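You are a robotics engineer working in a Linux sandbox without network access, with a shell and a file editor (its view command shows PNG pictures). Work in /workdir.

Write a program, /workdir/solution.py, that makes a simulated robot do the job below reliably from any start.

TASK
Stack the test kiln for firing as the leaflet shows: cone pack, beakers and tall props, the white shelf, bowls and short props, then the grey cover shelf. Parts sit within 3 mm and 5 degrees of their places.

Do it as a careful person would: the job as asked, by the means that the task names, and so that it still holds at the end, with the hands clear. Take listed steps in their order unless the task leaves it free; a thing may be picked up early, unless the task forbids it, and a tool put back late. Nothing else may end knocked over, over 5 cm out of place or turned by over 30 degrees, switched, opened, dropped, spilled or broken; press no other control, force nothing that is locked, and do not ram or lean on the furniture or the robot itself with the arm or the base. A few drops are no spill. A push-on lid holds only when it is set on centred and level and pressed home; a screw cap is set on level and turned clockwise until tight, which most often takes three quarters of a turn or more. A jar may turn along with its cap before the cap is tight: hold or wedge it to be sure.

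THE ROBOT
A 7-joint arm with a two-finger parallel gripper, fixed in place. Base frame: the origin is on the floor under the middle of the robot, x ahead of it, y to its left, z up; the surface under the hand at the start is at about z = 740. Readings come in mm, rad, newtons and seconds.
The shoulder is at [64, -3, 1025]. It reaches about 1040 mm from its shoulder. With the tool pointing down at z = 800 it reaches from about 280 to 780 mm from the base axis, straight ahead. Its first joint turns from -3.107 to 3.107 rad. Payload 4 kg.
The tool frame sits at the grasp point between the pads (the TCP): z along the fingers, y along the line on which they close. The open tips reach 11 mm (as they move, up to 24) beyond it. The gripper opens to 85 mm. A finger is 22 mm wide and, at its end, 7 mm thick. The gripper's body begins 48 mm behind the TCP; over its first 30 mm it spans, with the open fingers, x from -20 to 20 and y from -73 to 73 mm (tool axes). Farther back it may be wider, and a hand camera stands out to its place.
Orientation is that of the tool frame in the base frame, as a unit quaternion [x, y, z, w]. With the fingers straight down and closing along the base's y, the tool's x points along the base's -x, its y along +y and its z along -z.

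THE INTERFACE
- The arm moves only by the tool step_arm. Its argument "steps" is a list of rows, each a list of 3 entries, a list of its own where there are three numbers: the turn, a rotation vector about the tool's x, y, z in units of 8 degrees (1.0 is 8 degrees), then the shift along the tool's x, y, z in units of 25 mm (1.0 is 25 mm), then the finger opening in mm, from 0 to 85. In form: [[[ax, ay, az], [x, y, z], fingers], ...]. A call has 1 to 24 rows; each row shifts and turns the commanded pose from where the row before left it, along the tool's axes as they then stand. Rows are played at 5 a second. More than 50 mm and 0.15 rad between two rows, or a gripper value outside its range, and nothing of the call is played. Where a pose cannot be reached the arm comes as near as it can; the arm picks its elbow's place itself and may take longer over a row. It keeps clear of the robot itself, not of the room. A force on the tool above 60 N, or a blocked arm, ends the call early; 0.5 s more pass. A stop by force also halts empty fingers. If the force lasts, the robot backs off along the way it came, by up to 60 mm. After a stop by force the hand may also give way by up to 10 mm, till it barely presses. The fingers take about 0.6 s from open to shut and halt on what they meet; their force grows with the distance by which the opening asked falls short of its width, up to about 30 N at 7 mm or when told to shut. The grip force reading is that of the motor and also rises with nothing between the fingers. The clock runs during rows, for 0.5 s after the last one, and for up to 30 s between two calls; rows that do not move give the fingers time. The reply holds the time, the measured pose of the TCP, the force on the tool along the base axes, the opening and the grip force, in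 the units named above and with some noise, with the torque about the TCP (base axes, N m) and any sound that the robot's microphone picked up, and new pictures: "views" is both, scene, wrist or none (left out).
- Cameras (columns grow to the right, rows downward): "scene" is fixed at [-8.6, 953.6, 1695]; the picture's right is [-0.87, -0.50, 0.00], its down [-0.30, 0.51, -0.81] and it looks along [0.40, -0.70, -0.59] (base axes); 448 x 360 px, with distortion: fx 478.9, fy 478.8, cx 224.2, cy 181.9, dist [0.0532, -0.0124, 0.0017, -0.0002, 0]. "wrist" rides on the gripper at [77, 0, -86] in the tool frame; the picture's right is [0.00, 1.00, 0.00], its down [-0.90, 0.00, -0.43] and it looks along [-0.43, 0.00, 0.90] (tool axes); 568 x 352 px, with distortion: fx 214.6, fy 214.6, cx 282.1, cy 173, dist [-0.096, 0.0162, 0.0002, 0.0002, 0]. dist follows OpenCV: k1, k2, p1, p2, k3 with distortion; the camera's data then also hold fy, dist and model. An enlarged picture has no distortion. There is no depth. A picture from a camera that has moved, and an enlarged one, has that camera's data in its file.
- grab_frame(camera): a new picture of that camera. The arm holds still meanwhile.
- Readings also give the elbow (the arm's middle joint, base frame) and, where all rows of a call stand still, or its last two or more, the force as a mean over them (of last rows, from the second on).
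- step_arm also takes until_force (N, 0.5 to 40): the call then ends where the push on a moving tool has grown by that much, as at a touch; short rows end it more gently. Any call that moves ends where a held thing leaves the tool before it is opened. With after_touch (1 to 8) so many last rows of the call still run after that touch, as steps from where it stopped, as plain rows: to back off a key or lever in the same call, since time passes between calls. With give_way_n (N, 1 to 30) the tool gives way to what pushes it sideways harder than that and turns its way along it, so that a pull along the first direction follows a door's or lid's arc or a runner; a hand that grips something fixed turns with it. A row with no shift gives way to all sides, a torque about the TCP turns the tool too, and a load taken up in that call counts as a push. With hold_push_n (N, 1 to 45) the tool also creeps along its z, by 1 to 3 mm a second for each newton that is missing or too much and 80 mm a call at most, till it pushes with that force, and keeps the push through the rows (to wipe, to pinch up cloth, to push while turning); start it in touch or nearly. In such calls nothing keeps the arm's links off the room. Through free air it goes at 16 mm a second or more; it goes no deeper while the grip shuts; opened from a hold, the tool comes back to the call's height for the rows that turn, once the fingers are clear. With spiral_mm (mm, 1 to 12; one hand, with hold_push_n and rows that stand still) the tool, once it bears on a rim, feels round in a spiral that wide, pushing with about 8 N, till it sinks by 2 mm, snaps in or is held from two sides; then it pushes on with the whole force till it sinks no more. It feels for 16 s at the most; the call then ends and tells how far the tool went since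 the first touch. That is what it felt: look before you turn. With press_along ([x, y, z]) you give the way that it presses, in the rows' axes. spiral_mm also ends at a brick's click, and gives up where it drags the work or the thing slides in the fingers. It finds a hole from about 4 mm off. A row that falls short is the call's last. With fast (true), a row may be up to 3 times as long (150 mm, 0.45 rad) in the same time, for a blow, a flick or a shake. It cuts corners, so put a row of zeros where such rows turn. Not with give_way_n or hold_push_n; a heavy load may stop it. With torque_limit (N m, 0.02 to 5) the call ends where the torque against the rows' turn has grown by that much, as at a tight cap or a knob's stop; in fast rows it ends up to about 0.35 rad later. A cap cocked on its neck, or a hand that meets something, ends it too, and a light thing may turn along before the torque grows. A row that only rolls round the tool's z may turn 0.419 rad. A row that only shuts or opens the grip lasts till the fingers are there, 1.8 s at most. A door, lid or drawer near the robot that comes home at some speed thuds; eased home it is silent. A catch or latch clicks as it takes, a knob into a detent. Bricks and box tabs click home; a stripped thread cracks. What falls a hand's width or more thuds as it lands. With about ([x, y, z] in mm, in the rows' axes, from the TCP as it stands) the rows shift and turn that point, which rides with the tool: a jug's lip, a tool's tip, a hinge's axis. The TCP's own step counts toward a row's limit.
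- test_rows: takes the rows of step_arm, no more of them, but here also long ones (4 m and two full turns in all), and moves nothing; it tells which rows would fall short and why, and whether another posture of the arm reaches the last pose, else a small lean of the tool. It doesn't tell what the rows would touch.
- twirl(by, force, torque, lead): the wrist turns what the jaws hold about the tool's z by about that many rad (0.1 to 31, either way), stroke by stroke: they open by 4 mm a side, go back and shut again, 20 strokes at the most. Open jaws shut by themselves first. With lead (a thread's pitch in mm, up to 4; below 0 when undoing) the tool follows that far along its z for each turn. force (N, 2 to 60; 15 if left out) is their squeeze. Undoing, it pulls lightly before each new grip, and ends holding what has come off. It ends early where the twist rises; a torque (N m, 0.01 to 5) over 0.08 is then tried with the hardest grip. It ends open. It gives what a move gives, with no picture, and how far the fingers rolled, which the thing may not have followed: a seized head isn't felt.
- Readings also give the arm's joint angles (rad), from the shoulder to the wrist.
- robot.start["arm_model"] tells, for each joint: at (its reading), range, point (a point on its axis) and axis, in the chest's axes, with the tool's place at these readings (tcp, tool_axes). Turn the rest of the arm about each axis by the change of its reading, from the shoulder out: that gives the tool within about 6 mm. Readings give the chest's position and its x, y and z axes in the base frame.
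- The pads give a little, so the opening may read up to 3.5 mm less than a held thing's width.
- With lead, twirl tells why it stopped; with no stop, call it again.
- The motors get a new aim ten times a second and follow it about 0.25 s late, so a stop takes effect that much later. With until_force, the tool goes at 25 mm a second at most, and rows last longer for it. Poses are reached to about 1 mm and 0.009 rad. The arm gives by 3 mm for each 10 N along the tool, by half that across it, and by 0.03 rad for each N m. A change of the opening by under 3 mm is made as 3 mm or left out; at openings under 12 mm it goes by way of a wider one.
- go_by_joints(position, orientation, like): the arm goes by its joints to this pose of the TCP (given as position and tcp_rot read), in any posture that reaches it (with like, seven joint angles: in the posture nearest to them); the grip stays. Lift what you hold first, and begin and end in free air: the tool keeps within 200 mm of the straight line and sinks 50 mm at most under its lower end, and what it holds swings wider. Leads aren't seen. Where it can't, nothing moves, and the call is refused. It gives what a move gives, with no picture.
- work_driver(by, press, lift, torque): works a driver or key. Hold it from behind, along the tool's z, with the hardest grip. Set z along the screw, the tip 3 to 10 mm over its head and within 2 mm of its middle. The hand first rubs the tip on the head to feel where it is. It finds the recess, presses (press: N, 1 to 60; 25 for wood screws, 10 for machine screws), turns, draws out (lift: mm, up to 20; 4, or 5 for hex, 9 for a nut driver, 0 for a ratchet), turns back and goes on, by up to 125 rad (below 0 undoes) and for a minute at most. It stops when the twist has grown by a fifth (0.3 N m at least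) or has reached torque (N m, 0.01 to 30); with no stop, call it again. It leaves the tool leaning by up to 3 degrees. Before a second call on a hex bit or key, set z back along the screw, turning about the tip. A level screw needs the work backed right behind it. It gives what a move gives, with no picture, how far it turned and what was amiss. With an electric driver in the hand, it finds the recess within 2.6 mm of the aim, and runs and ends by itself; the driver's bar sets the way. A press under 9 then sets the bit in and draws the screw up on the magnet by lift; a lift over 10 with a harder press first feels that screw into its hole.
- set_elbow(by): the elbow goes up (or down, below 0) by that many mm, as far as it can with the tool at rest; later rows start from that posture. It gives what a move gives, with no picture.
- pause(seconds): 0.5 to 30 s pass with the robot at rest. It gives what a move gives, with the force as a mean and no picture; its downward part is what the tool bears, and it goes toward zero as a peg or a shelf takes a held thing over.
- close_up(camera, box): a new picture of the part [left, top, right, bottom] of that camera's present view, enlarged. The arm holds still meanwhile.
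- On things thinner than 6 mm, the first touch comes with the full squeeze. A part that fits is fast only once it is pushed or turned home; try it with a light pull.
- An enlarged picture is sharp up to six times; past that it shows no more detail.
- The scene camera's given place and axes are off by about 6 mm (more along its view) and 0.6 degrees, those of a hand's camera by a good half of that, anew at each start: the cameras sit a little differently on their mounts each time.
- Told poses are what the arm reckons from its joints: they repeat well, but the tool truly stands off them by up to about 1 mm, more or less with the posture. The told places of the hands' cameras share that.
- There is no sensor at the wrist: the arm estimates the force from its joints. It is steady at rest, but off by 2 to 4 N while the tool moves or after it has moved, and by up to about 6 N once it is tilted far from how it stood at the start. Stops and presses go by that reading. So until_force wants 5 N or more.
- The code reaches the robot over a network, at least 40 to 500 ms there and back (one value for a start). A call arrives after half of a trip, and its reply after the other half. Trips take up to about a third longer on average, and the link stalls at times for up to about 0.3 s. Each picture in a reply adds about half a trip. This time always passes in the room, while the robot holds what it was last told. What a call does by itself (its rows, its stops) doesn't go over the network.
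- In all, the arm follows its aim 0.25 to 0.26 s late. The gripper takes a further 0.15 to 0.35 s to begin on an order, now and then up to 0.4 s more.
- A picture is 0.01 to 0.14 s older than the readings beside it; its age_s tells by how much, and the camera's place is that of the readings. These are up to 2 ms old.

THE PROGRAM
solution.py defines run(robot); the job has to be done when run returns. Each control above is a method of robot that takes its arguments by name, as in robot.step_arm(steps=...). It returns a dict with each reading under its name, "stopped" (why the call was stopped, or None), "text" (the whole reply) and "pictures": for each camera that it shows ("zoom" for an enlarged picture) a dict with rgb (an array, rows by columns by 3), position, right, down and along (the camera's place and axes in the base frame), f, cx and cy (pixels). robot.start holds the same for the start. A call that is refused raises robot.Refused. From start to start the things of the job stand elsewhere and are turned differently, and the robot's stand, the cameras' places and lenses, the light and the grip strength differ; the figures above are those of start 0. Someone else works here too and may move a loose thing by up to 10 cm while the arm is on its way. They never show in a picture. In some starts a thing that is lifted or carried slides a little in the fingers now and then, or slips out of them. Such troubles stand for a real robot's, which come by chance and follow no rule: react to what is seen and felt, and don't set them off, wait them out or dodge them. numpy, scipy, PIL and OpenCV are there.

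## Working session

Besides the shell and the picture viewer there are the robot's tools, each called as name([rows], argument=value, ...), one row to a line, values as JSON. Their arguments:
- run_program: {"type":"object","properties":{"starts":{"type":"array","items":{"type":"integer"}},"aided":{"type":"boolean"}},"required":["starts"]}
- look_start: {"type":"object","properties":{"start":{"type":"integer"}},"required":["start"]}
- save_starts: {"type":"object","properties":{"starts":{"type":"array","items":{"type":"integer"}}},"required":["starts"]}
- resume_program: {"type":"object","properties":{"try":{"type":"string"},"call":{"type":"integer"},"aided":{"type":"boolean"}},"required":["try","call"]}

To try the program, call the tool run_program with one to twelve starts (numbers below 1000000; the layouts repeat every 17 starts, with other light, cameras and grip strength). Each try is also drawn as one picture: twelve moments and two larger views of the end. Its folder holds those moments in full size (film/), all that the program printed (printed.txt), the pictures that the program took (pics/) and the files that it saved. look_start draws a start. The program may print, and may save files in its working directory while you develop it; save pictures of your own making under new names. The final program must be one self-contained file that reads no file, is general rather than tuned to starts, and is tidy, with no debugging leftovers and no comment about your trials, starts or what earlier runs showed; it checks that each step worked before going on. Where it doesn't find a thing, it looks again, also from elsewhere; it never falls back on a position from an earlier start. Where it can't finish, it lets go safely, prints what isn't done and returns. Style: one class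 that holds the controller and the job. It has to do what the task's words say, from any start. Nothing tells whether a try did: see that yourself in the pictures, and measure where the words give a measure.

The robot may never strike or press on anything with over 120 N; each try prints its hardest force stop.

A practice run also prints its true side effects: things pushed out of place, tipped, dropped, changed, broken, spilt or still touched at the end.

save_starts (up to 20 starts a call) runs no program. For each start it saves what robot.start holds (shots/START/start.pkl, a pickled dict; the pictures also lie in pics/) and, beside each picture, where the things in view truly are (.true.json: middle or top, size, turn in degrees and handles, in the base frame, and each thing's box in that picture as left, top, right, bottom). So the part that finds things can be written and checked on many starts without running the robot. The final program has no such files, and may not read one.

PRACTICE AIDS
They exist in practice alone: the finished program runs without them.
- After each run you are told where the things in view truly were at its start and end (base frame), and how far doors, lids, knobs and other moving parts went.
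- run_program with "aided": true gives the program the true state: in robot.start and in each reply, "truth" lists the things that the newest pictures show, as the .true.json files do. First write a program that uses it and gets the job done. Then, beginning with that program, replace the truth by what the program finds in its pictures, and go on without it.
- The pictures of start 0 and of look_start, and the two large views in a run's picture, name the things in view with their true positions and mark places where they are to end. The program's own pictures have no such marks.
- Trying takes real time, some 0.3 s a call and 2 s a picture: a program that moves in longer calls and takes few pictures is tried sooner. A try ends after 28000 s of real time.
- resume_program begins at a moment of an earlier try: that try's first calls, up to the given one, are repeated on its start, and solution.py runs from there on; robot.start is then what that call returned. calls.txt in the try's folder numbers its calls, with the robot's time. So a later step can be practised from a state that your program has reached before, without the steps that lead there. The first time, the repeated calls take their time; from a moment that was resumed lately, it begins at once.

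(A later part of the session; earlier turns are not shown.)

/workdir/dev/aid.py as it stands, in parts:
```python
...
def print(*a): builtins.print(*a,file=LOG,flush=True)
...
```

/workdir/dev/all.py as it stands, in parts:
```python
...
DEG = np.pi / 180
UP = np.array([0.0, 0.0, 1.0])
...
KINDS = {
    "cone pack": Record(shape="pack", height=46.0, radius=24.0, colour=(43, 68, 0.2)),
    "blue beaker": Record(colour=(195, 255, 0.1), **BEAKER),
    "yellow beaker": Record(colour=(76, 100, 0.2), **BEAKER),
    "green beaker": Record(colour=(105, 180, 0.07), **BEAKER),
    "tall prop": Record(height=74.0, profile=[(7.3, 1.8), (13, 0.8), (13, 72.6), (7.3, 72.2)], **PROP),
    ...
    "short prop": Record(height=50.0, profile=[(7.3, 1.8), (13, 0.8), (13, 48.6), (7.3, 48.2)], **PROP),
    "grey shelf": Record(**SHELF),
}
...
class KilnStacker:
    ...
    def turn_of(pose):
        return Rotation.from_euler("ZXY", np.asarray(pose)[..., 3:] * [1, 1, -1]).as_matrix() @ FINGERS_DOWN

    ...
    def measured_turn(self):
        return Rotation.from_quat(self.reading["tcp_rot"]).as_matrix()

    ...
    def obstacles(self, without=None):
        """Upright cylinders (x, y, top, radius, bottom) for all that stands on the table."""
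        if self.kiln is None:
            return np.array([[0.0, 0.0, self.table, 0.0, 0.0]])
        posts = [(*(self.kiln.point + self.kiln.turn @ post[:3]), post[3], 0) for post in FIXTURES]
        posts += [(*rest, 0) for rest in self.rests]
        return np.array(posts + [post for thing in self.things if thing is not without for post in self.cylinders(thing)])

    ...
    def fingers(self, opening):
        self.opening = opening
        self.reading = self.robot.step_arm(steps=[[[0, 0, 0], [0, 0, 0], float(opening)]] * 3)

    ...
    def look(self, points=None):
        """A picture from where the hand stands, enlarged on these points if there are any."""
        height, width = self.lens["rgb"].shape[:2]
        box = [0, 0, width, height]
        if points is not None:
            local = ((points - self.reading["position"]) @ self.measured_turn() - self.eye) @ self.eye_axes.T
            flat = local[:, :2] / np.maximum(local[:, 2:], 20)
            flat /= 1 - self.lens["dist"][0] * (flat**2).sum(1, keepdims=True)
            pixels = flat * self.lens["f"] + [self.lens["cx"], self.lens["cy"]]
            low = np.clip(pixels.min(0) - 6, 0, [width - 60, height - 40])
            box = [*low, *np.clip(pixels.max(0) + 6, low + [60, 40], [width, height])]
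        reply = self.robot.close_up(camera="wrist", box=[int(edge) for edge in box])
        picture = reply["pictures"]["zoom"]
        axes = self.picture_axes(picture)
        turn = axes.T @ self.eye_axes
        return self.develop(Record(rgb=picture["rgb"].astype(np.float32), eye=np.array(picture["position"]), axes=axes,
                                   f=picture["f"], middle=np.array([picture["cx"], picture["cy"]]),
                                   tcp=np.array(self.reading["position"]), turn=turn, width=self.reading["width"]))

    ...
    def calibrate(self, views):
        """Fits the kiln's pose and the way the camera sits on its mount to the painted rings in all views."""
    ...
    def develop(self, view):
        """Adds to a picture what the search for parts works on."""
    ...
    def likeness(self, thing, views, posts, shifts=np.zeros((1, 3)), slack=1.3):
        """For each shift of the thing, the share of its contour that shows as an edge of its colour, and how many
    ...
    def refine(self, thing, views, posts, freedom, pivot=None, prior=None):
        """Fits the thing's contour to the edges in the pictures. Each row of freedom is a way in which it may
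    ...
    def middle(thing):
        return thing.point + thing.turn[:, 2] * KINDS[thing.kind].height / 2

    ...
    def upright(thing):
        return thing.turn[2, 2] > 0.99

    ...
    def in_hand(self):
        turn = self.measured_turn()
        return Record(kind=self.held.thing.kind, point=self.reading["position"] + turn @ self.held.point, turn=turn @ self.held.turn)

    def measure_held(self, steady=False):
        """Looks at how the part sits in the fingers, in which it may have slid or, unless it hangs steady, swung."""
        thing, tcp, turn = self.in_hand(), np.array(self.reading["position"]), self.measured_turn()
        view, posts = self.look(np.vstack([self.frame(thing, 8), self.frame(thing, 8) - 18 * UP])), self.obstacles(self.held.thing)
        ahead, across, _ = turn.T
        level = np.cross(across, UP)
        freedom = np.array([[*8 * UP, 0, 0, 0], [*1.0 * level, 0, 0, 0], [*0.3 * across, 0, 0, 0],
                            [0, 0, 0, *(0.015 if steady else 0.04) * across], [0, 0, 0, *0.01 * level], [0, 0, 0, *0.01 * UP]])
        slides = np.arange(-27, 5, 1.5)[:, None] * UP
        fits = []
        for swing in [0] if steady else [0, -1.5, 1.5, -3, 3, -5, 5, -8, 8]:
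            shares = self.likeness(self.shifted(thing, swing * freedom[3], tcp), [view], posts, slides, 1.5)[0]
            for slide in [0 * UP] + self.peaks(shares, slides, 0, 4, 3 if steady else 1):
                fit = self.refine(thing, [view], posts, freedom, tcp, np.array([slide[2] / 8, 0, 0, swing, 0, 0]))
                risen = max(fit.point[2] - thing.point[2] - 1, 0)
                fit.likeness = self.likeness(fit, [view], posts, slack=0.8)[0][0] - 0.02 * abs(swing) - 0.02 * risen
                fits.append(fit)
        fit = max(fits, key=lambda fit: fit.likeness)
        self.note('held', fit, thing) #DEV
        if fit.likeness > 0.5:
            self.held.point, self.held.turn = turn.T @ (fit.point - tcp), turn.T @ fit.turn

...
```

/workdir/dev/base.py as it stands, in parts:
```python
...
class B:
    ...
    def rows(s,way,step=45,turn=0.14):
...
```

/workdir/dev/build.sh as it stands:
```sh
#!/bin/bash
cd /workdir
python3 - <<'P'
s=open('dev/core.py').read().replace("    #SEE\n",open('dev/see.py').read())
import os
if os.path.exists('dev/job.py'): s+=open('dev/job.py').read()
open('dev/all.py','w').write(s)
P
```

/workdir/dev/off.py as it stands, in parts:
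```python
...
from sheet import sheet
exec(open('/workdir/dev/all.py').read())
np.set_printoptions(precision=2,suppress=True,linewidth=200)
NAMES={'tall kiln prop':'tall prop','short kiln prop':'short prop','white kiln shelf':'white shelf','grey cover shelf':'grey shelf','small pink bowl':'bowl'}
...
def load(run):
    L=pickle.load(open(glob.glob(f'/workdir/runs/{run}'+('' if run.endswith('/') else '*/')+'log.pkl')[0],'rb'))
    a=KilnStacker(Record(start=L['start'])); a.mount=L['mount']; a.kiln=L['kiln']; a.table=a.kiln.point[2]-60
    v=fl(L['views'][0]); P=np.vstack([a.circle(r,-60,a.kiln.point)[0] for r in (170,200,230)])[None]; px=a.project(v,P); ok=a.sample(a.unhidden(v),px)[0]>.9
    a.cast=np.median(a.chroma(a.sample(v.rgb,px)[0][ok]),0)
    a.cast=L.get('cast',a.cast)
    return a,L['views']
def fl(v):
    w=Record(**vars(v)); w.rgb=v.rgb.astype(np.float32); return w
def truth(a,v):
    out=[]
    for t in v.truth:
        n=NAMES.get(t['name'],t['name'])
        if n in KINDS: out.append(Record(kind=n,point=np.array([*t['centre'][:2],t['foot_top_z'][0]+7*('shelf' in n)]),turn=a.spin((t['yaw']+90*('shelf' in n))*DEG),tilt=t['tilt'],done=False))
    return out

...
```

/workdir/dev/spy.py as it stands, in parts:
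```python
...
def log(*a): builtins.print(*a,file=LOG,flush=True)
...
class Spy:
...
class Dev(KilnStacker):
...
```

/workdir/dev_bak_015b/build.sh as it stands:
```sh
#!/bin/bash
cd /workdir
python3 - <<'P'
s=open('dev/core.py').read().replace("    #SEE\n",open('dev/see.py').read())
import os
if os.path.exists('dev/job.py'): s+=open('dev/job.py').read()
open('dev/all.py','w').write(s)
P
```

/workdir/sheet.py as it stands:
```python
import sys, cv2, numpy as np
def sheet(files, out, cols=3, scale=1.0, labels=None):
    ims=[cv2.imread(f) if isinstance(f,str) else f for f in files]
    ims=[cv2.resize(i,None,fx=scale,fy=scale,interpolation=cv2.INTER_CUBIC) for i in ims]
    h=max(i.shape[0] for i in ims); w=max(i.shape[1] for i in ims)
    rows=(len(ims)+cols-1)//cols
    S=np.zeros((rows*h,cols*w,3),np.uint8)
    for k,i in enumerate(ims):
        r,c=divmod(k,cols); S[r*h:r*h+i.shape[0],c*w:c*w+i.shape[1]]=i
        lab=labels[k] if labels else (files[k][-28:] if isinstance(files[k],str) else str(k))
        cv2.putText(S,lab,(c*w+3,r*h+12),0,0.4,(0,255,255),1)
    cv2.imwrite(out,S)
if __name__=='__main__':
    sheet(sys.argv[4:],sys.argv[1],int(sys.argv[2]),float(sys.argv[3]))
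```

```bash
cd /workdir; cat > dev/e1.py <<'P'
exec(open('/workdir/dev/off.py').read())
from multiprocessing import Pool
def one(arg):
    run,d=arg; a,V=load(run); R=[]
    def dv(v):
        w=fl(v); w.middle=w.middle+d; return a.develop(w)
    C=[dv(v) for v in V if v.tag=='measure_kiln'][1:]; a.calibrate(C)
    ky=min([-280,-180,-80,20,70,120],key=lambda y:abs(y-a.kiln.point[1])); k=a.kiln.point-[640,ky,800]
    R.append(('kiln','',*k,0)); R.append(('mount','',*a.mount[:3],0))
    for v in V:
        if v.tag not in('survey','approach','carry'): continue
        w=dv(v); T=[t for t in truth(a,v) if t.tilt==0]; a.things=T
        for t in T:
            if 'shelf' in t.kind or 'pack' in t.kind: continue
            if v.tag!='survey' and np.linalg.norm((t.point-v.tcp)[:2])>35 or t.point[2]<v.tcp[2]-150 and v.tag!='survey': continue
            g=Record(kind=t.kind,point=t.point+k,turn=t.turn); posts=a.obstacles(t)
            f=a.refine(g,[w],posts,np.diag([4,4,0,0,0,0.])); l,s=a.likeness(f,[w],posts)
            if l[0]>.75 and s[0]>.8: R.append((v.tag,t.kind.split()[-1],*(f.point-g.point),w.f))
    return R
runs=[d.split('/')[-2]+'/' for d in sorted(glob.glob('/workdir/runs/016*/'))]
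for d in eval(sys.argv[1]):
    with Pool(2) as p: R=sum(p.map(one,[(r,d) for r in runs]),[])
    print('d',d)
    for key in sorted({r[:2] for r in R}):
        X=np.array([r[2:] for r in R if r[:2]==key]); print('  ',key,len(X),X.mean(0),X[:,:3].std(0))
P
time python3 dev/e1.py "[0,-.5,.5]"; python3 - <<'P'
import pickle,glob
from types import SimpleNamespace as Record
L=pickle.load(open(glob.glob('/workdir/runs/016_start44/log.pkl')[0],'rb'))
for v in L['views'][:20]: print(v.tag,v.rgb.shape,round(v.f,1),v.middle)
print({k:v for k,v in L['start']['pictures']['wrist'].items() if k!='rgb'})
P
```

```text
d 0
   ('approach', 'beaker') 35 [  0.06  -0.29   0.   572.99] [0.52 0.54 0.  ]
   ('approach', 'bowl') 38 [ -0.06  -0.34   0.   616.57] [0.57 0.4  0.  ]
   ('approach', 'prop') 75 [ -0.22  -0.31   0.   723.91] [0.55 0.56 0.  ]
   ('carry', 'beaker') 36 [ -0.1   -0.31   0.   592.58] [0.42 0.4  0.  ]
   ('carry', 'bowl') 37 [ -0.15  -0.35   0.   633.11] [0.35 0.44 0.  ]
   ('carry', 'prop') 73 [ -0.32  -0.35   0.   741.13] [0.42 0.46 0.  ]
   ('kiln', '') 12 [-0.2  -0.11  0.55  0.  ] [0.75 1.1  0.48]
   ('mount', '') 12 [ 0.83  0.48 -0.48  0.  ] [2.07 1.52 2.98]
   ('survey', 'beaker') 104 [  0.94   0.43   0.   183.7 ] [0.67 1.15 0.  ]
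   ('survey', 'bowl') 126 [  1.61   1.09   0.   183.7 ] [0.99 1.24 0.  ]
   ('survey', 'prop') 228 [  0.22   0.39   0.   183.7 ] [0.62 0.87 0.  ]
d -0.5
   ('approach', 'beaker') 35 [  0.19  -0.07   0.   572.99] [0.52 0.53 0.  ]
   ('approach', 'bowl') 38 [  0.19  -0.26   0.   616.57] [0.56 0.41 0.  ]
   ('approach', 'prop') 75 [ -0.01  -0.14   0.   723.91] [0.54 0.53 0.  ]
   ('carry', 'beaker') 36 [  0.09  -0.14   0.   592.58] [0.41 0.41 0.  ]
   ('carry', 'bowl') 37 [  0.08  -0.19   0.   633.11] [0.36 0.44 0.  ]
   ('carry', 'prop') 73 [ -0.09  -0.17   0.   741.13] [0.4  0.46 0.  ]
   ('kiln', '') 12 [-0.2  -0.11  0.54  0.  ] [0.75 1.1  0.48]
   ('mount', '') 12 [ 0.52  0.25 -0.44  0.  ] [2.07 1.52 2.98]
   ('survey', 'beaker') 104 [  0.39  -0.04   0.   183.7 ] [0.67 1.12 0.  ]
   ('survey', 'bowl') 126 [  1.1    0.52   0.   183.7 ] [1.05 1.27 0.  ]
   ('survey', 'prop') 229 [ -0.32  -0.16   0.   183.7 ] [0.64 0.92 0.  ]
d 0.5
   ('approach', 'beaker') 35 [ -0.07  -0.51   0.   572.99] [0.54 0.55 0.  ]
   ('approach', 'bowl') 38 [ -0.3   -0.43   0.   616.57] [0.58 0.43 0.  ]
   ('approach', 'prop') 75 [ -0.44  -0.47   0.   723.91] [0.58 0.61 0.  ]
   ('carry', 'beaker') 36 [ -0.3   -0.48   0.   592.58] [0.43 0.41 0.  ]
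   ('carry', 'bowl') 37 [ -0.37  -0.52   0.   633.11] [0.35 0.44 0.  ]
   ('carry', 'prop') 73 [ -0.56  -0.52   0.   741.13] [0.45 0.47 0.  ]
   ('kiln', '') 12 [-0.2  -0.11  0.56  0.  ] [0.75 1.1  0.48]
   ('mount', '') 12 [ 1.13  0.7  -0.51  0.  ] [2.08 1.52 2.98]
   ('survey', 'beaker') 104 [  1.49   0.91   0.   183.7 ] [0.67 1.18 0.  ]
   ('survey', 'bowl') 126 [  2.09   1.59   0.   183.7 ] [0.93 1.23 0.  ]
   ('survey', 'prop') 227 [  0.75   0.94   0.   183.7 ] [0.61 0.83 0.  ]
measure_kiln (351, 568, 3) 183.7 [282.5 172.7]
measure_kiln (351, 568, 3) 363.5 [287.  212.4]
measure_kiln (351, 568, 3) 382.0 [ 94.8 215.7]
measure_kiln (351, 568, 3) 381.1 [475.4 221.8]
measure_kiln (351, 568, 3) 360.5 [284.2 229.6]
measure_kiln (351, 568, 3) 336.3 [286.  238.7]
measure_kiln (351, 568, 3) 362.7 [285.1 227.1]
measure_kiln (351, 568, 3) 314.9 [284.9 183.7]
survey (351, 568, 3) 183.7 [282.5 172.7]
survey (351, 568, 3) 183.7 [282.5 172.7]
survey (351, 568, 3) 183.7 [282.5 172.7]
survey (351, 568, 3) 183.7 [282.5 172.7]
survey (351, 568, 3) 183.7 [282.5 172.7]
survey (351, 568, 3) 183.7 [282.5 172.7]
inspect (351, 568, 3) 651.0 [ 28.4 322.5]
inspect (351, 568, 3) 642.5 [547.2 319.7]
approach (351, 568, 3) 596.8 [285.7 126.7]
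neighbours_unmoved (351, 568, 3) 183.7 [282.5 172.7]
neighbours_unmoved (351, 568, 3) 183.7 [282.5 172.7]
measure_held (351, 568, 3) 404.5 [285.3  63.1]
{'position': array([ 336.9, -203. , 1199.8]), 'right': array([-0.0028,  1.    , -0.001 ]), 'down': array([0.9026, 0.003 , 0.4304]), 'along': array([ 4.304e-01,  2.000e-04, -9.026e-01]), 'f': 214.6, 'cx': 282.1, 'cy': 173.0, 'fy': 214.6, 'dist': array([-0.096 ,  0.0162,  0.0002,  0.0002,  0.    ]), 'model': 'radial', 'age_s': 0.047}
real	0m29.309s
user	0m54.608s
sys	0m2.417s
```

```bash
cd /workdir; python3 - <<'P'
def sub(f,a,b):
    s=open(f).read(); assert s.count(a)==1,(f,a,s.count(a)); open(f,'w').write(s.replace(a,b))
sub('dev/core.py','middle=np.array([picture["cx"], picture["cy"]]),','middle=np.array([picture["cx"], picture["cy"]]) - 0.5,')
P
dev/build.sh
cat > dev/e2.py <<'P'
src=open('/workdir/dev/off.py').read()
import sys
allsrc=open('/workdir/dev/all.py').read().replace('[*1.0 * level','[*LEVEL * level').replace('[*0.3 * across','[*ACROSS * across').replace('0.015 if steady','SWING if steady').replace('*0.01 * level]','*ROLL * level]')
exec(src.replace("open('/workdir/dev/all.py').read()","allsrc"))
from multiprocessing import Pool
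class Off(KilnStacker):
    def note(s,what,fit,b=None): s.fit=fit
    def look(s,p=None): return s.v
SETS=eval(sys.argv[1])
def one(run):
    global LEVEL,ACROSS,SWING,ROLL
    a,V=load(run); a.__class__=Off; R=[]
    def dv(v):
        w=fl(v); w.middle=w.middle-.5; return a.develop(w)
    a.calibrate([dv(v) for v in V if v.tag=='measure_kiln'][1:])
    ky=min([-280,-180,-80,20,70,120],key=lambda y:abs(y-a.kiln.point[1])); k=a.kiln.point-[640,ky,800]
    for v in V:
        if v.tag!='measure_held' or v.tcp[2]<820 or np.linalg.norm((v.tcp-a.kiln.point)[:2])>120: continue
        a.v=dv(v); a.things=[Record(kind=t.kind,point=t.point,turn=t.turn,place=None) for t in v.things]; a.rests=v.rests
        a.reading=dict(position=v.tcp,tcp_rot=Rotation.from_matrix(v.turn).as_quat(),width=v.width)
        m=[t for t,u in zip(a.things,v.things) if t.kind==v.held.kind and not u.placed][0]
        for i,(LEVEL,ACROSS,SWING,ROLL) in enumerate([(0,0,0,0)]+SETS):
            a.held=Record(thing=m,point=v.held.point,turn=v.held.turn,width=v.held.width); f=p=a.in_hand()
            if i: a.measure_held(KINDS[m.kind].shape=="round" and a.upright(p)); f=a.fit
            c=[t for t in v.truth if NAMES.get(t['name'],t['name'])==f.kind]; mid=a.middle(f)+UP*{'grey shelf':-3.5}.get(f.kind,0)
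            if not c: continue
            t=min(c,key=lambda t:np.linalg.norm(np.array(t['centre'])-mid)); e=mid-t['centre']-k
            ax=v.turn[:,1]*[1,1,0]; lv=np.cross(UP,-ax)
            R.append((f.kind.split()[-1],i,e@lv,e@ax,e[2]))
    return R
runs=[d.split('/')[-2]+'/' for d in sorted(glob.glob('/workdir/runs/016*/'))]
with Pool(2) as p: R=sum(p.map(one,runs),[])
for key in sorted({r[:2] for r in R}):
    X=np.array([r[2:] for r in R if r[:2]==key]); print('  ',key,len(X),X.mean(0),X.std(0),abs(X).max(0))
P
time python3 dev/e2.py "[(1,.3,.015,.01),(.3,.3,.015,.01),(.15,.15,.007,.005)]"
```

```text
   ('beaker', 0) 36 [ 0.02  0.05 -0.13] [0.55 0.8  1.24] [2.02 1.5  6.91]
   ('beaker', 1) 36 [ 0.16  0.11 -0.66] [0.42 0.41 0.46] [0.99 0.86 1.41]
   ('beaker', 2) 36 [ 0.15  0.1  -0.68] [0.41 0.41 0.53] [0.95 0.86 1.83]
   ('beaker', 3) 36 [ 0.07  0.05 -0.65] [0.51 0.52 0.62] [1.87 1.   1.98]
   ('bowl', 0) 37 [-0.05  0.   -0.3 ] [0.64 0.87 0.59] [1.98 1.73 3.18]
   ('bowl', 1) 37 [ 0.53  0.19 -1.05] [0.47 0.41 0.38] [1.45 1.48 1.8 ]
   ('bowl', 2) 37 [ 0.22  0.17 -0.68] [0.5  0.4  0.47] [1.09 1.37 1.77]
   ('bowl', 3) 37 [ 0.01  0.   -0.78] [0.63 0.67 1.61] [1.95 1.58 9.3 ]
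   ('pack', 0) 13 [-0.13 -0.02  0.15] [1.29 0.62 0.6 ] [2.86 1.42 1.92]
   ('pack', 1) 13 [-0.12  0.27  0.29] [0.66 0.58 0.71] [1.57 1.44 1.62]
   ('pack', 2) 13 [-0.16  0.25  0.31] [1.17 0.58 1.44] [2.67 1.41 3.69]
   ('pack', 3) 13 [-0.17  0.16  0.32] [1.24 0.53 1.62] [2.77 1.03 4.01]
   ('prop', 0) 72 [ 0.38  0.04 -0.08] [0.62 0.89 0.61] [1.8  1.74 3.61]
   ('prop', 1) 72 [ 0.5   0.11 -0.45] [0.44 0.43 0.59] [1.62 0.92 3.1 ]
   ('prop', 2) 72 [ 0.41  0.11 -0.35] [0.49 0.42 0.77] [1.44 0.93 3.92]
   ('prop', 3) 72 [ 0.38  0.02 -0.29] [0.57 0.7  1.04] [1.56 1.65 5.55]
   ('shelf', 0) 24 [0.42 0.12 0.47] [0.59 0.85 1.22] [1.98 1.84 4.01]
   ('shelf', 1) 24 [ 0.44  0.15 -0.99] [0.41 0.48 0.45] [1.64 1.15 1.89]
   ('shelf', 2) 24 [ 0.4   0.15 -0.97] [0.41 0.49 0.48] [1.77 1.12 1.92]
   ('shelf', 3) 24 [ 0.39  0.13 -0.73] [0.43 0.52 1.17] [1.9 1.3 4.4]
real	0m23.459s
user	0m44.870s
sys	0m0.768s
```

```bash
cd /workdir; cat > dev/drop.py <<'P'


class Dropper(Dev):
    def __init__(s,robot):
        Dev.__init__(s,robot); s.rng=np.random.default_rng(int(robot.start['pictures']['wrist']['rgb'].sum())+SEED); s.count=0
        s.when=set(s.rng.choice(DROP_AMONG,DROPS,replace=False).tolist()); log('DROPS at',s.when); s.armed=False
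    def carry(s,thing,place):
        s.armed=s.count in s.when; s.count+=1
        Dev.carry(s,thing,place)
    def play(s,poses,**o):
        if s.armed and s.held and len(poses)>9 and not o:
            s.armed=False; k=int(s.rng.integers(2,min(len(poses)-3,20))); point,turn=np.array(s.reading['position']),s.measured_turn(); rows=[]
            for i,pose in enumerate(poses[:k+3]):
                goal=s.turn_of(pose); rows.append([(Rotation.from_matrix(turn.T@goal).as_rotvec()/(8*DEG)).tolist(),(turn.T@(pose[:3]-point)/25).tolist(),0.0 if i<k else min(85,s.held.width+12)]); point,turn=pose[:3],goal
            s.reading=s.robot.step_arm(steps=rows); s.reading=s.robot.pause(seconds=0.5); log('   DROPPED',s.held.thing.kind,s.reading['position'])
            s.fingers(0.0); return False
        return Dev.play(s,poses,**o)
Dev0=Dev
def run(robot):
    a=Dropper(Spy(robot)); t=time.time()
    try: a.run()
    except Exception: log(traceback.format_exc()); raise
    finally:
        pickle.dump(dict(views=a.views,mount=a.mount,kiln=a.kiln,cast=a.cast,start={k:v for k,v in robot.start.items()}),open('log.pkl','wb')); log('real',round(time.time()-t),'cpu',round(time.process_time()),'kiln',a.kiln and a.kiln.point)
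P
(cat dev/all.py dev/spy.py dev/drop.py; echo 'SEED,DROPS,DROP_AMONG=0,1,[0,1,2,3,4,5,6,8,9,10,11,12,13]') > solution.py; python3 -c "import ast;ast.parse(open('/workdir/solution.py').read())"
```

```text
(no output)
```

run_program(starts=[46,47,48,49,50,51,52,53,54,55,56,57], aided=true)

```text
start 46: the program ran to its end; ended at 661 s after 373 calls; force stops 0; side effects: none; picture: runs/017_start46/film.png
truly, at the start (base frame, mm): tall kiln prop middle [459.0, -88.0, 777.0], turned 136.0 degrees; tall kiln prop middle [513.0, 156.0, 777.0], turned 95.0 degrees; tall kiln prop middle [519.0, 329.0, 777.0], turned 83.0 degrees; short kiln prop middle [793.0, 33.0, 765.0], turned 10.0 degrees; short kiln prop middle [619.0, -272.0, 765.0], turned -27.0 degrees; short kiln prop middle [527.0, -226.0, 765.0], turned -30.0 degrees; white kiln shelf middle [757.0, 315.0, 774.0], turned -89.0 degrees; grey cover shelf middle [765.0, -245.0, 771.0], turned -90.0 degrees; blue beaker middle [394.0, -85.0, 769.0], turned -134.0 degrees; small pink bowl middle [619.0, -450.0, 756.0], turned -82.0 degrees; green beaker middle [437.0, 156.0, 769.0], turned 5.0 degrees; small pink bowl middle [580.0, -155.0, 756.0], turned -143.0 degrees; yellow beaker middle [471.0, 43.0, 769.0], turned -40.0 degrees; small pink bowl middle [405.0, -293.0, 756.0], turned 170.0 degrees; cone pack middle [595.0, -322.0, 763.0], turned -173.0 degrees
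truly, at the end (base frame, mm): tall kiln prop middle [603.0, 86.0, 837.0], turned 7.0 degrees; tall kiln prop middle [603.0, -45.0, 837.0], turned 32.0 degrees; short kiln prop middle [603.0, -45.0, 908.0], turned 1.0 degrees; short kiln prop middle [603.0, 87.0, 908.0], turned 11.0 degrees; white kiln shelf middle [641.0, 20.0, 878.0], turned -90.0 degrees; grey cover shelf middle [641.0, 22.0, 934.0], turned -90.0 degrees; blue beaker middle [576.0, 20.0, 829.0], turned -124.0 degrees; small pink bowl middle [675.0, -40.0, 899.0], turned -40.0 degrees; green beaker middle [672.0, -34.0, 829.0], turned -25.0 degrees; small pink bowl middle [676.0, 80.0, 899.0], turned -64.0 degrees; yellow beaker middle [672.0, 76.0, 829.0], turned -39.0 degrees; small pink bowl middle [572.0, 21.0, 899.0], turned -148.0 degrees
The kiln is stacked.

start 47: the program ran to its end; ended at 657 s after 330 calls; force stops 0; side effects: none; picture: runs/017_start47/film.png
truly, at the start (base frame, mm): tall kiln prop middle [606.0, 286.0, 777.0], turned 69.0 degrees; tall kiln prop middle [433.0, 261.0, 777.0], turned 168.0 degrees; tall kiln prop middle [604.0, 493.0, 777.0], turned -27.0 degrees; short kiln prop middle [428.0, -190.0, 765.0], turned -99.0 degrees; short kiln prop middle [531.0, -80.0, 765.0], turned -151.0 degrees; white kiln shelf middle [760.0, 398.0, 774.0], turned -86.0 degrees; grey cover shelf middle [741.0, -108.0, 771.0], turned -95.0 degrees; blue beaker middle [505.0, 345.0, 769.0], turned -92.0 degrees; small pink bowl middle [474.0, -65.0, 756.0], turned 0.0 degrees; green beaker middle [451.0, 61.0, 769.0], turned 97.0 degrees; small pink bowl middle [565.0, -387.0, 756.0], turned 118.0 degrees; yellow beaker middle [586.0, 347.0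, 769.0], turned -168.0 degrees; small pink bowl middle [588.0, -234.0, 756.0], turned -162.0 degrees; cone pack middle [685.0, -281.0, 763.0], turned 68.0 degrees; shelf rest middle [741.0, -108.0, 755.0], turned -95.0 degrees
truly, at the end (base frame, mm): tall kiln prop middle [716.0, 120.0, 837.0], turned -1.0 degrees; tall kiln prop middle [603.0, 186.0, 837.0], turned 157.0 degrees; tall kiln prop middle [602.0, 55.0, 837.0], turned -79.0 degrees; short kiln prop middle [602.0, 55.0, 908.0], turned -59.0 degrees; short kiln prop middle [601.0, 186.0, 908.0], turned 79.0 degrees; short kiln prop middle [716.0, 121.0, 908.0], turned -132.0 degrees; white kiln shelf middle [640.0, 120.0, 878.0], turned -90.0 degrees; grey cover shelf middle [640.0, 120.0, 934.0], turned -90.0 degrees; blue beaker middle [576.0, 120.0, 829.0], turned -122.0 degrees; small pink bowl middle [674.0, 181.0, 899.0], turned -4.0 degrees; green beaker middle [672.0, 65.0, 829.0], turned 77.0 degrees; small pink bowl middle [674.0, 62.0, 899.0], turned 168.0 degrees; yellow beaker middle [672.0, 176.0, 829.0], turned 141.0 degrees; small pink bowl middle [572.0, 120.0, 899.0], turned -122.0 degrees; cone pack middle [641.0, 120.0, 823.0], turned -90.0 degrees
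The kiln is stacked.

start 48: the program ran to its end; ended at 592 s after 355 calls; force stops 0; side effects: none; picture: runs/017_start48/film.png
truly, at the start (base frame, mm): tall kiln prop middle [477.0, 244.0, 777.0], turned 32.0 degrees; tall kiln prop middle [571.0, 396.0, 777.0], turned 122.0 degrees; tall kiln prop middle [758.0, 144.0, 777.0], turned -99.0 degrees; short kiln prop middle [461.0, -100.0, 765.0], turned -2.0 degrees; short kiln prop middle [810.0, -44.0, 765.0], turned 85.0 degrees; short kiln prop middle [577.0, -302.0, 765.0], turned -34.0 degrees; white kiln shelf middle [764.0, 298.0, 774.0], turned -91.0 degrees; grey cover shelf middle [765.0, -245.0, 771.0], turned -90.0 degrees; blue beaker middle [548.0, 258.0, 769.0], turned 25.0 degrees; small pink bowl middle [504.0, -181.0, 756.0], turned 107.0 degrees; green beaker middle [513.0, 447.0, 769.0], turned 86.0 degrees; small pink bowl middle [335.0, -206.0, 756.0], turned -89.0 degrees; yellow beaker middle [471.0, 161.0, 769.0], turned 157.0 degrees; small pink bowl middle [468.0, -400.0, 756.0], turned 145.0 degrees; cone pack middle [633.0, -361.0, 763.0], turned -62.0 degrees
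truly, at the end (base frame, mm): tall kiln prop middle [603.0, 86.0, 837.0], turned 22.0 degrees; tall kiln prop middle [602.0, -46.0, 837.0], turned 62.0 degrees; short kiln prop middle [602.0, 85.0, 908.0], turned 18.0 degrees; short kiln prop middle [602.0, -46.0, 908.0], turned -2.0 degrees; white kiln shelf middle [641.0, 19.0, 878.0], turned -90.0 degrees; grey cover shelf middle [641.0, 20.0, 934.0], turned -90.0 degrees; blue beaker middle [577.0, 19.0, 829.0], turned -5.0 degrees; small pink bowl middle [675.0, 79.0, 899.0], turned 126.0 degrees; green beaker middle [672.0, -37.0, 829.0], turned 65.0 degrees; small pink bowl middle [572.0, 20.0, 899.0], turned -48.0 degrees; yellow beaker middle [672.0, 75.0, 829.0], turned 121.0 degrees; small pink bowl middle [675.0, -41.0, 899.0], turned -168.0 degrees
The kiln is stacked.

start 49: the program ran to its end; ended at 386 s after 234 calls; force stops 0; side effects: none; picture: runs/017_start49/film.png
truly, at the start (base frame, mm): tall kiln prop middle [463.0, 215.0, 777.0], turned 2.0 degrees; tall kiln prop middle [412.0, -100.0, 777.0], turned -61.0 degrees; tall kiln prop middle [333.0, 27.0, 777.0], turned 148.0 degrees; short kiln prop middle [584.0, -338.0, 765.0], turned 102.0 degrees; short kiln prop middle [592.0, -393.0, 765.0], turned -160.0 degrees; short kiln prop middle [570.0, -488.0, 765.0], turned 44.0 degrees; white kiln shelf middle [765.0, 85.0, 774.0], turned -90.0 degrees; grey cover shelf middle [758.0, -396.0, 771.0], turned -95.0 degrees; blue beaker middle [599.0, 4.0, 769.0], turned -31.0 degrees; small pink bowl middle [794.0, -140.0, 756.0], turned -2.0 degrees; green beaker middle [561.0, 105.0, 769.0], turned -44.0 degrees; small pink bowl middle [461.0, -248.0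, 756.0], turned -47.0 degrees; yellow beaker middle [643.0, 265.0, 769.0], turned -68.0 degrees; small pink bowl middle [618.0, -581.0, 756.0], turned -163.0 degrees; cone pack middle [337.0, -429.0, 763.0], turned 173.0 degrees
truly, at the end (base frame, mm): tall kiln prop middle [463.0, 215.0, 777.0], turned 2.0 degrees; tall kiln prop middle [412.0, -100.0, 777.0], turned -61.0 degrees; tall kiln prop middle [333.0, 27.0, 777.0], turned 148.0 degrees; short kiln prop middle [584.0, -338.0, 765.0], turned 102.0 degrees; short kiln prop middle [592.0, -393.0, 765.0], turned -160.0 degrees; short kiln prop middle [570.0, -488.0, 765.0], turned 44.0 degrees; white kiln shelf middle [765.0, 85.0, 774.0], turned -90.0 degrees; grey cover shelf middle [758.0, -396.0, 771.0], turned -95.0 degrees; blue beaker middle [599.0, 4.0, 769.0], turned -31.0 degrees; small pink bowl middle [458.0, 34.0, 756.0], turned 38.0 degrees; green beaker middle [561.0, 105.0, 769.0], turned -44.0 degrees; small pink bowl middle [461.0, -248.0, 756.0], turned -47.0 degrees; yellow beaker middle [643.0, 265.0, 769.0], turned -68.0 degrees; small pink bowl middle [618.0, -581.0, 756.0], turned -163.0 degrees; cone pack middle [625.0, -194.0, 823.0], turned -93.0 degrees
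Not finished: the hand finds no way to take the cone pack. Not in place: cone pack, blue beaker, yellow beaker, green beaker, tall prop, tall prop, tall prop, white shelf, bowl, bowl, bowl, short prop, short prop, short prop, grey shelf.

start 50: the program ran to its end; ended at 583 s after 337 calls; force stops 0; side effects: none; picture: runs/017_start50/film.png
truly, at the start (base frame, mm): tall kiln prop middle [578.0, -98.0, 777.0], turned -26.0 degrees; tall kiln prop middle [797.0, 106.0, 777.0], turned 52.0 degrees; tall kiln prop middle [534.0, 568.0, 777.0], turned -148.0 degrees; short kiln prop middle [656.0, -275.0, 765.0], turned 75.0 degrees; short kiln prop middle [413.0, 44.0, 765.0], turned 151.0 degrees; short kiln prop middle [577.0, -249.0, 765.0], turned -84.0 degrees; white kiln shelf middle [706.0, 449.0, 774.0], turned -56.0 degrees; grey cover shelf middle [743.0, -117.0, 771.0], turned -92.0 degrees; blue beaker middle [508.0, 445.0, 769.0], turned -50.0 degrees; small pink bowl middle [360.0, -38.0, 756.0], turned -2.0 degrees; green beaker middle [414.0, 228.0, 769.0], turned 2.0 degrees; small pink bowl middle [490.0, -97.0, 756.0], turned 139.0 degrees; yellow beaker middle [428.0, 346.0, 769.0], turned -107.0 degrees; small pink bowl middle [472.0, -202.0, 756.0], turned -107.0 degrees; cone pack middle [684.0, -377.0, 763.0], turned 71.0 degrees
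truly, at the end (base frame, mm): tall kiln prop middle [602.0, 186.0, 837.0], turned 14.0 degrees; tall kiln prop middle [717.0, 121.0, 837.0], turned 51.0 degrees; tall kiln prop middle [603.0, 55.0, 837.0], turned -34.0 degrees; short kiln prop middle [602.0, 55.0, 908.0], turned 105.0 degrees; short kiln prop middle [716.0, 121.0, 908.0], turned 152.0 degrees; short kiln prop middle [602.0, 187.0, 908.0], turned -34.0 degrees; white kiln shelf middle [641.0, 121.0, 878.0], turned -90.0 degrees; grey cover shelf middle [640.0, 120.0, 934.0], turned -90.0 degrees; blue beaker middle [577.0, 121.0, 829.0], turned -80.0 degrees; small pink bowl middle [571.0, 121.0, 899.0], turned 19.0 degrees; green beaker middle [673.0, 66.0, 829.0], turned -39.0 degrees; small pink bowl middle [675.0, 180.0, 899.0], turned 147.0 degrees; yellow beaker middle [673.0, 176.0, 829.0], turned -126.0 degrees; small pink bowl middle [675.0, 61.0, 899.0], turned -65.0 degrees
The kiln is stacked.

start 51: the program ran to its end; ended at 863 s after 479 calls; force stops 0; side effects: none; picture: runs/017_start51/film.png
truly, at the start (base frame, mm): tall kiln prop middle [477.0, 63.0, 777.0], turned -116.0 degrees; tall kiln prop middle [389.0, 96.0, 777.0], turned 32.0 degrees; tall kiln prop middle [556.0, 294.0, 777.0], turned 29.0 degrees; short kiln prop middle [460.0, -246.0, 765.0], turned 52.0 degrees; short kiln prop middle [565.0, -323.0, 765.0], turned 157.0 degrees; short kiln prop middle [795.0, -143.0, 765.0], turned -11.0 degrees; white kiln shelf middle [761.0, 224.0, 774.0], turned -95.0 degrees; grey cover shelf middle [765.0, -345.0, 771.0], turned -90.0 degrees; blue beaker middle [380.0, 188.0, 769.0], turned -5.0 degrees; small pink bowl middle [534.0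, -239.0, 756.0], turned 86.0 degrees; green beaker middle [436.0, -103.0, 769.0], turned 58.0 degrees; small pink bowl middle [417.0, -435.0, 756.0], turned 83.0 degrees; yellow beaker middle [617.0, 171.0, 769.0], turned 167.0 degrees; small pink bowl middle [535.0, -467.0, 756.0], turned -162.0 degrees; cone pack middle [381.0, -277.0, 763.0], turned 100.0 degrees; shelf rest middle [765.0, -345.0, 755.0], turned -90.0 degrees
truly, at the end (base frame, mm): tall kiln prop middle [602.0, -15.0, 837.0], turned 12.0 degrees; tall kiln prop middle [602.0, -146.0, 837.0], turned -21.0 degrees; short kiln prop middle [603.0, -14.0, 908.0], turned 170.0 degrees; short kiln prop middle [603.0, -146.0, 908.0], turned -13.0 degrees; white kiln shelf middle [641.0, -80.0, 878.0], turned -90.0 degrees; grey cover shelf middle [642.0, -80.0, 934.0], turned -90.0 degrees; blue beaker middle [576.0, -80.0, 829.0], turned -49.0 degrees; small pink bowl middle [675.0, -21.0, 899.0], turned 65.0 degrees; green beaker middle [673.0, -135.0, 829.0], turned 58.0 degrees; small pink bowl middle [675.0, -140.0, 899.0], turned 134.0 degrees; yellow beaker middle [673.0, -24.0, 829.0], turned 155.0 degrees; small pink bowl middle [573.0, -80.0, 899.0], turned 171.0 degrees
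The kiln is stacked.

start 52: the program ran to its end; ended at 203 s after 108 calls; force stops 0; side effects: none; picture: runs/017_start52/film.png
truly, at the start (base frame, mm): tall kiln prop middle [844.0, 91.0, 777.0], turned 141.0 degrees; tall kiln prop middle [473.0, 334.0, 777.0], turned -158.0 degrees; tall kiln prop middle [601.0, 428.0, 777.0], turned 78.0 degrees; short kiln prop middle [496.0, -208.0, 765.0], turned -71.0 degrees; short kiln prop middle [652.0, -382.0, 765.0], turned -148.0 degrees; short kiln prop middle [438.0, 18.0, 765.0], turned -92.0 degrees; white kiln shelf middle [740.0, 281.0, 774.0], turned -79.0 degrees; grey cover shelf middle [763.0, -194.0, 771.0], turned -88.0 degrees; blue beaker middle [577.0, 275.0, 769.0], turned 113.0 degrees; small pink bowl middle [625.0, -134.0, 756.0], turned -98.0 degrees; green beaker middle [485.0, 123.0, 769.0], turned -20.0 degrees; small pink bowl middle [541.0, -146.0, 756.0], turned 3.0 degrees; yellow beaker middle [461.0, 408.0, 769.0], turned 109.0 degrees; small pink bowl middle [574.0, -349.0, 756.0], turned 83.0 degrees; cone pack middle [495.0, -263.0, 763.0], turned 19.0 degrees
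truly, at the end (base frame, mm): tall kiln prop middle [844.0, 91.0, 777.0], turned 141.0 degrees; tall kiln prop middle [473.0, 334.0, 777.0], turned -158.0 degrees; tall kiln prop middle [601.0, 428.0, 777.0], turned 78.0 degrees; short kiln prop middle [496.0, -208.0, 765.0], turned -71.0 degrees; short kiln prop middle [652.0, -382.0, 765.0], turned -148.0 degrees; short kiln prop middle [438.0, 18.0, 765.0], turned -92.0 degrees; white kiln shelf middle [740.0, 281.0, 774.0], turned -79.0 degrees; grey cover shelf middle [763.0, -194.0, 771.0], turned -89.0 degrees; blue beaker middle [576.0, 70.0, 829.0], turned 92.0 degrees; small pink bowl middle [625.0, -134.0, 756.0], turned -98.0 degrees; green beaker middle [793.0, -68.0, 760.0], turned 63.0 degrees; small pink bowl middle [541.0, -146.0, 756.0], turned 3.0 degrees; yellow beaker middle [672.0, 125.0, 829.0], turned 69.0 degrees; small pink bowl middle [574.0, -349.0, 756.0], turned 83.0 degrees; cone pack middle [640.0, 69.0, 823.0], turned -90.0 degrees
Not finished: the hand finds no way to take the green beaker. Not in place: green beaker, tall prop, tall prop, tall prop, white shelf, bowl, bowl, bowl, short prop, short prop, short prop, grey shelf.

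start 53: the program ran to its end; ended at 621 s after 323 calls; force stops 0; side effects: none; picture: runs/017_start53/film.png
truly, at the start (base frame, mm): tall kiln prop middle [410.0, 294.0, 777.0], turned 157.0 degrees; tall kiln prop middle [496.0, 389.0, 777.0], turned 126.0 degrees; tall kiln prop middle [604.0, 366.0, 777.0], turned 179.0 degrees; short kiln prop middle [521.0, -35.0, 765.0], turned 110.0 degrees; short kiln prop middle [629.0, -165.0, 765.0], turned 142.0 degrees; short kiln prop middle [632.0, -304.0, 765.0], turned 162.0 degrees; white kiln shelf middle [756.0, 390.0, 774.0], turned -89.0 degrees; grey cover shelf middle [765.0, -145.0, 771.0], turned -90.0 degrees; blue beaker middle [485.0, 275.0, 769.0], turned 139.0 degrees; small pink bowl middle [805.0, 35.0, 756.0], turned -106.0 degrees; green beaker middle [598.0, 269.0, 769.0], turned -25.0 degrees; small pink bowl middle [466.0, 186.0, 756.0], turned 29.0 degrees; yellow beaker middle [364.0, 470.0, 769.0], turned 163.0 degrees; small pink bowl middle [588.0, -235.0, 756.0], turned -150.0 degrees; cone pack middle [359.0, -113.0, 763.0], turned -81.0 degrees; shelf rest middle [765.0, -145.0, 755.0], turned -90.0 degrees
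truly, at the end (base frame, mm): tall kiln prop middle [603.0, 186.0, 837.0], turned 147.0 degrees; tall kiln prop middle [603.0, 54.0, 837.0], turned 86.0 degrees; tall kiln prop middle [716.0, 119.0, 837.0], turned 139.0 degrees; short kiln prop middle [717.0, 120.0, 908.0], turned 110.0 degrees; short kiln prop middle [603.0, 185.0, 908.0], turned 172.0 degrees; short kiln prop middle [603.0, 53.0, 908.0], turned -169.0 degrees; white kiln shelf middle [641.0, 120.0, 878.0], turned -90.0 degrees; grey cover shelf middle [641.0, 119.0, 934.0], turned -90.0 degrees; blue beaker middle [577.0, 119.0, 829.0], turned 119.0 degrees; small pink bowl middle [572.0, 120.0, 899.0], turned -87.0 degrees; green beaker middle [672.0, 64.0, 829.0], turned -131.0 degrees; small pink bowl middle [674.0, 179.0, 899.0], turned 8.0 degrees; yellow beaker middle [673.0, 175.0, 829.0], turned 127.0 degrees; small pink bowl middle [674.0, 60.0, 899.0], turned -138.0 degrees
The kiln is stacked.

start 54: the program ran to its end; ended at 511 s after 315 calls; force stops 0; side effects: none; picture: runs/017_start54/film.png
truly, at the start (base frame, mm): tall kiln prop middle [802.0, -115.0, 777.0], turned 72.0 degrees; tall kiln prop middle [471.0, 150.0, 777.0], turned 129.0 degrees; tall kiln prop middle [526.0, 66.0, 777.0], turned 77.0 degrees; short kiln prop middle [433.0, -459.0, 765.0], turned -39.0 degrees; short kiln prop middle [602.0, -361.0, 765.0], turned 70.0 degrees; short kiln prop middle [414.0, -402.0, 765.0], turned -175.0 degrees; white kiln shelf middle [749.0, 35.0, 774.0], turned -97.0 degrees; grey cover shelf middle [744.0, -432.0, 771.0], turned -88.0 degrees; blue beaker middle [431.0, -140.0, 769.0], turned 69.0 degrees; small pink bowl middle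 [538.0, -374.0, 756.0], turned 103.0 degrees; green beaker middle [510.0, 253.0, 769.0], turned 120.0 degrees; small pink bowl middle [402.0, -260.0, 756.0], turned -92.0 degrees; yellow beaker middle [505.0, -12.0, 769.0], turned 124.0 degrees; small pink bowl middle [499.0, -468.0, 756.0], turned 117.0 degrees; cone pack middle [596.0, -647.0, 763.0], turned 169.0 degrees; shelf rest middle [744.0, -432.0, 755.0], turned -88.0 degrees
truly, at the end (base frame, mm): tall kiln prop middle [602.0, -246.0, 837.0], turned 79.0 degrees; tall kiln prop middle [602.0, -115.0, 837.0], turned 48.0 degrees; short kiln prop middle [603.0, -246.0, 908.0], turned -10.0 degrees; short kiln prop middle [603.0, -115.0, 908.0], turned -135.0 degrees; white kiln shelf middle [641.0, -180.0, 878.0], turned -90.0 degrees; grey cover shelf middle [641.0, -181.0, 934.0], turned -90.0 degrees; blue beaker middle [577.0, -181.0, 829.0], turned 69.0 degrees; small pink bowl middle [676.0, -121.0, 899.0], turned 113.0 degrees; green beaker middle [672.0, -236.0, 829.0], turned -49.0 degrees; small pink bowl middle [572.0, -181.0, 899.0], turned -72.0 degrees; yellow beaker middle [672.0, -125.0, 829.0], turned 114.0 degrees; small pink bowl middle [675.0, -240.0, 899.0], turned 127.0 degrees; cone pack middle [640.0, -180.0, 823.0], turned -91.0 degrees
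The kiln is stacked.

start 55: the program ran to its end; ended at 380 s after 225 calls; force stops 0; side effects: none; picture: runs/017_start55/film.png
truly, at the start (base frame, mm): tall kiln prop middle [474.0, -114.0, 777.0], turned -95.0 degrees; tall kiln prop middle [495.0, 306.0, 777.0], turned 53.0 degrees; tall kiln prop middle [671.0, 354.0, 777.0], turned -92.0 degrees; short kiln prop middle [690.0, -474.0, 765.0], turned 4.0 degrees; short kiln prop middle [523.0, -351.0, 765.0], turned -111.0 degrees; short kiln prop middle [386.0, -213.0, 765.0], turned -142.0 degrees; white kiln shelf middle [711.0, 161.0, 774.0], turned -91.0 degrees; grey cover shelf middle [736.0, -312.0, 771.0], turned -90.0 degrees; blue beaker middle [455.0, 157.0, 769.0], turned -89.0 degrees; small pink bowl middle [530.0, 132.0, 756.0], turned -1.0 degrees; green beaker middle [544.0, 215.0, 769.0], turned 123.0 degrees; small pink bowl middle [595.0, -375.0, 756.0], turned 49.0 degrees; yellow beaker middle [436.0, -33.0, 769.0], turned 163.0 degrees; small pink bowl middle [637.0, -564.0, 756.0], turned 125.0 degrees; cone pack middle [550.0, -294.0, 763.0], turned -22.0 degrees
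truly, at the end (base frame, mm): tall kiln prop middle [603.0, -15.0, 837.0], turned 13.0 degrees; tall kiln prop middle [603.0, -146.0, 837.0], turned -141.0 degrees; short kiln prop middle [690.0, -474.0, 765.0], turned 4.0 degrees; short kiln prop middle [523.0, -351.0, 765.0], turned -111.0 degrees; short kiln prop middle [386.0, -213.0, 765.0], turned -142.0 degrees; white kiln shelf middle [641.0, -80.0, 879.0], turned -90.0 degrees; grey cover shelf middle [736.0, -312.0, 771.0], turned -90.0 degrees; blue beaker middle [577.0, -81.0, 829.0], turned -119.0 degrees; small pink bowl middle [675.0, -20.0, 899.0], turned -31.0 degrees; small pink bowl middle [573.0, -80.0, 899.0], turned 77.0 degrees; yellow beaker middle [673.0, -25.0, 829.0], turned 155.0 degrees; small pink bowl middle [936.0, -355.0, 756.0], turned 114.0 degrees; cone pack middle [641.0, -80.0, 823.0], turned -90.0 degrees
Not finished: the hand finds no way to take the bowl. Not in place: bowl, short prop, short prop, short prop, grey shelf.

start 56: the program ran to its end; ended at 1120 s after 698 calls; force stops 0; side effects: none; picture: runs/017_start56/film.png
truly, at the start (base frame, mm): tall kiln prop middle [550.0, -136.0, 777.0], turned 180.0 degrees; tall kiln prop middle [679.0, 110.0, 777.0], turned 173.0 degrees; tall kiln prop middle [537.0, 102.0, 777.0], turned -40.0 degrees; short kiln prop middle [574.0, -522.0, 765.0], turned 104.0 degrees; short kiln prop middle [836.0, -341.0, 765.0], turned -22.0 degrees; short kiln prop middle [532.0, -679.0, 765.0], turned -142.0 degrees; white kiln shelf middle [765.0, -15.0, 774.0], turned -90.0 degrees; grey cover shelf middle [765.0, -545.0, 771.0], turned -90.0 degrees; blue beaker middle [418.0, -28.0, 769.0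], turned 106.0 degrees; small pink bowl middle [520.0, -460.0, 756.0], turned -4.0 degrees; green beaker middle [623.0, 19.0, 769.0], turned -126.0 degrees; small pink bowl middle [477.0, -204.0, 756.0], turned 34.0 degrees; yellow beaker middle [541.0, -57.0, 769.0], turned -85.0 degrees; small pink bowl middle [349.0, -337.0, 756.0], turned 101.0 degrees; cone pack middle [353.0, -477.0, 763.0], turned 109.0 degrees
truly, at the end (base frame, mm): tall kiln prop middle [603.0, -214.0, 837.0], turned 143.0 degrees; short kiln prop middle [716.0, -281.0, 908.0], turned 132.0 degrees; short kiln prop middle [602.0, -345.0, 908.0], turned -40.0 degrees; short kiln prop middle [603.0, -213.0, 908.0], turned -101.0 degrees; white kiln shelf middle [640.0, -280.0, 878.0], turned -90.0 degrees; grey cover shelf middle [765.0, -545.0, 771.0], turned -90.0 degrees; blue beaker middle [577.0, -279.0, 829.0], turned 78.0 degrees; small pink bowl middle [572.0, -280.0, 899.0], turned 6.0 degrees; green beaker middle [672.0, -335.0, 829.0], turned -156.0 degrees; small pink bowl middle [674.0, -220.0, 899.0], turned 5.0 degrees; yellow beaker middle [673.0, -224.0, 829.0], turned -98.0 degrees; small pink bowl middle [674.0, -339.0, 899.0], turned 121.0 degrees; cone pack middle [641.0, -280.0, 823.0], turned -90.0 degrees
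Not finished: too many tries. Not in place: grey shelf.

start 57: the program ran to its end; ended at 544 s after 316 calls; force stops 0; side effects: none; picture: runs/017_start57/film.png
truly, at the start (base frame, mm): tall kiln prop middle [824.0, 202.0, 777.0], turned -91.0 degrees; tall kiln prop middle [843.0, 136.0, 777.0], turned 107.0 degrees; tall kiln prop middle [639.0, 295.0, 777.0], turned -86.0 degrees; short kiln prop middle [455.0, -76.0, 765.0], turned -113.0 degrees; short kiln prop middle [669.0, -349.0, 765.0], turned -164.0 degrees; short kiln prop middle [507.0, -83.0, 765.0], turned 145.0 degrees; white kiln shelf middle [765.0, 335.0, 774.0], turned -90.0 degrees; grey cover shelf middle [722.0, -175.0, 771.0], turned -106.0 degrees; blue beaker middle [593.0, 377.0, 769.0], turned -175.0 degrees; small pink bowl middle [346.0, 15.0, 756.0], turned -20.0 degrees; green beaker middle [464.0, 99.0, 769.0], turned 87.0 degrees; small pink bowl middle [523.0, -391.0, 756.0], turned 49.0 degrees; yellow beaker middle [449.0, 253.0, 769.0], turned 8.0 degrees; small pink bowl middle [476.0, -152.0, 756.0], turned -4.0 degrees; cone pack middle [567.0, -231.0, 763.0], turned 29.0 degrees
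truly, at the end (base frame, mm): tall kiln prop middle [603.0, 5.0, 837.0], turned -120.0 degrees; tall kiln prop middle [602.0, 136.0, 837.0], turned -86.0 degrees; short kiln prop middle [604.0, 4.0, 908.0], turned -144.0 degrees; short kiln prop middle [602.0, 136.0, 908.0], turned -91.0 degrees; white kiln shelf middle [641.0, 70.0, 878.0], turned -90.0 degrees; grey cover shelf middle [642.0, 71.0, 934.0], turned -90.0 degrees; blue beaker middle [576.0, 70.0, 829.0], turned 165.0 degrees; small pink bowl middle [572.0, 70.0, 899.0], turned -20.0 degrees; green beaker middle [673.0, 15.0, 829.0], turned 67.0 degrees; small pink bowl middle [676.0, 11.0, 899.0], turned 99.0 degrees; yellow beaker middle [672.0, 126.0, 829.0], turned -2.0 degrees; small pink bowl middle [675.0, 130.0, 899.0], turned 56.0 degrees; cone pack middle [640.0, 71.0, 823.0], turned -90.0 degrees
The kiln is stacked.
```

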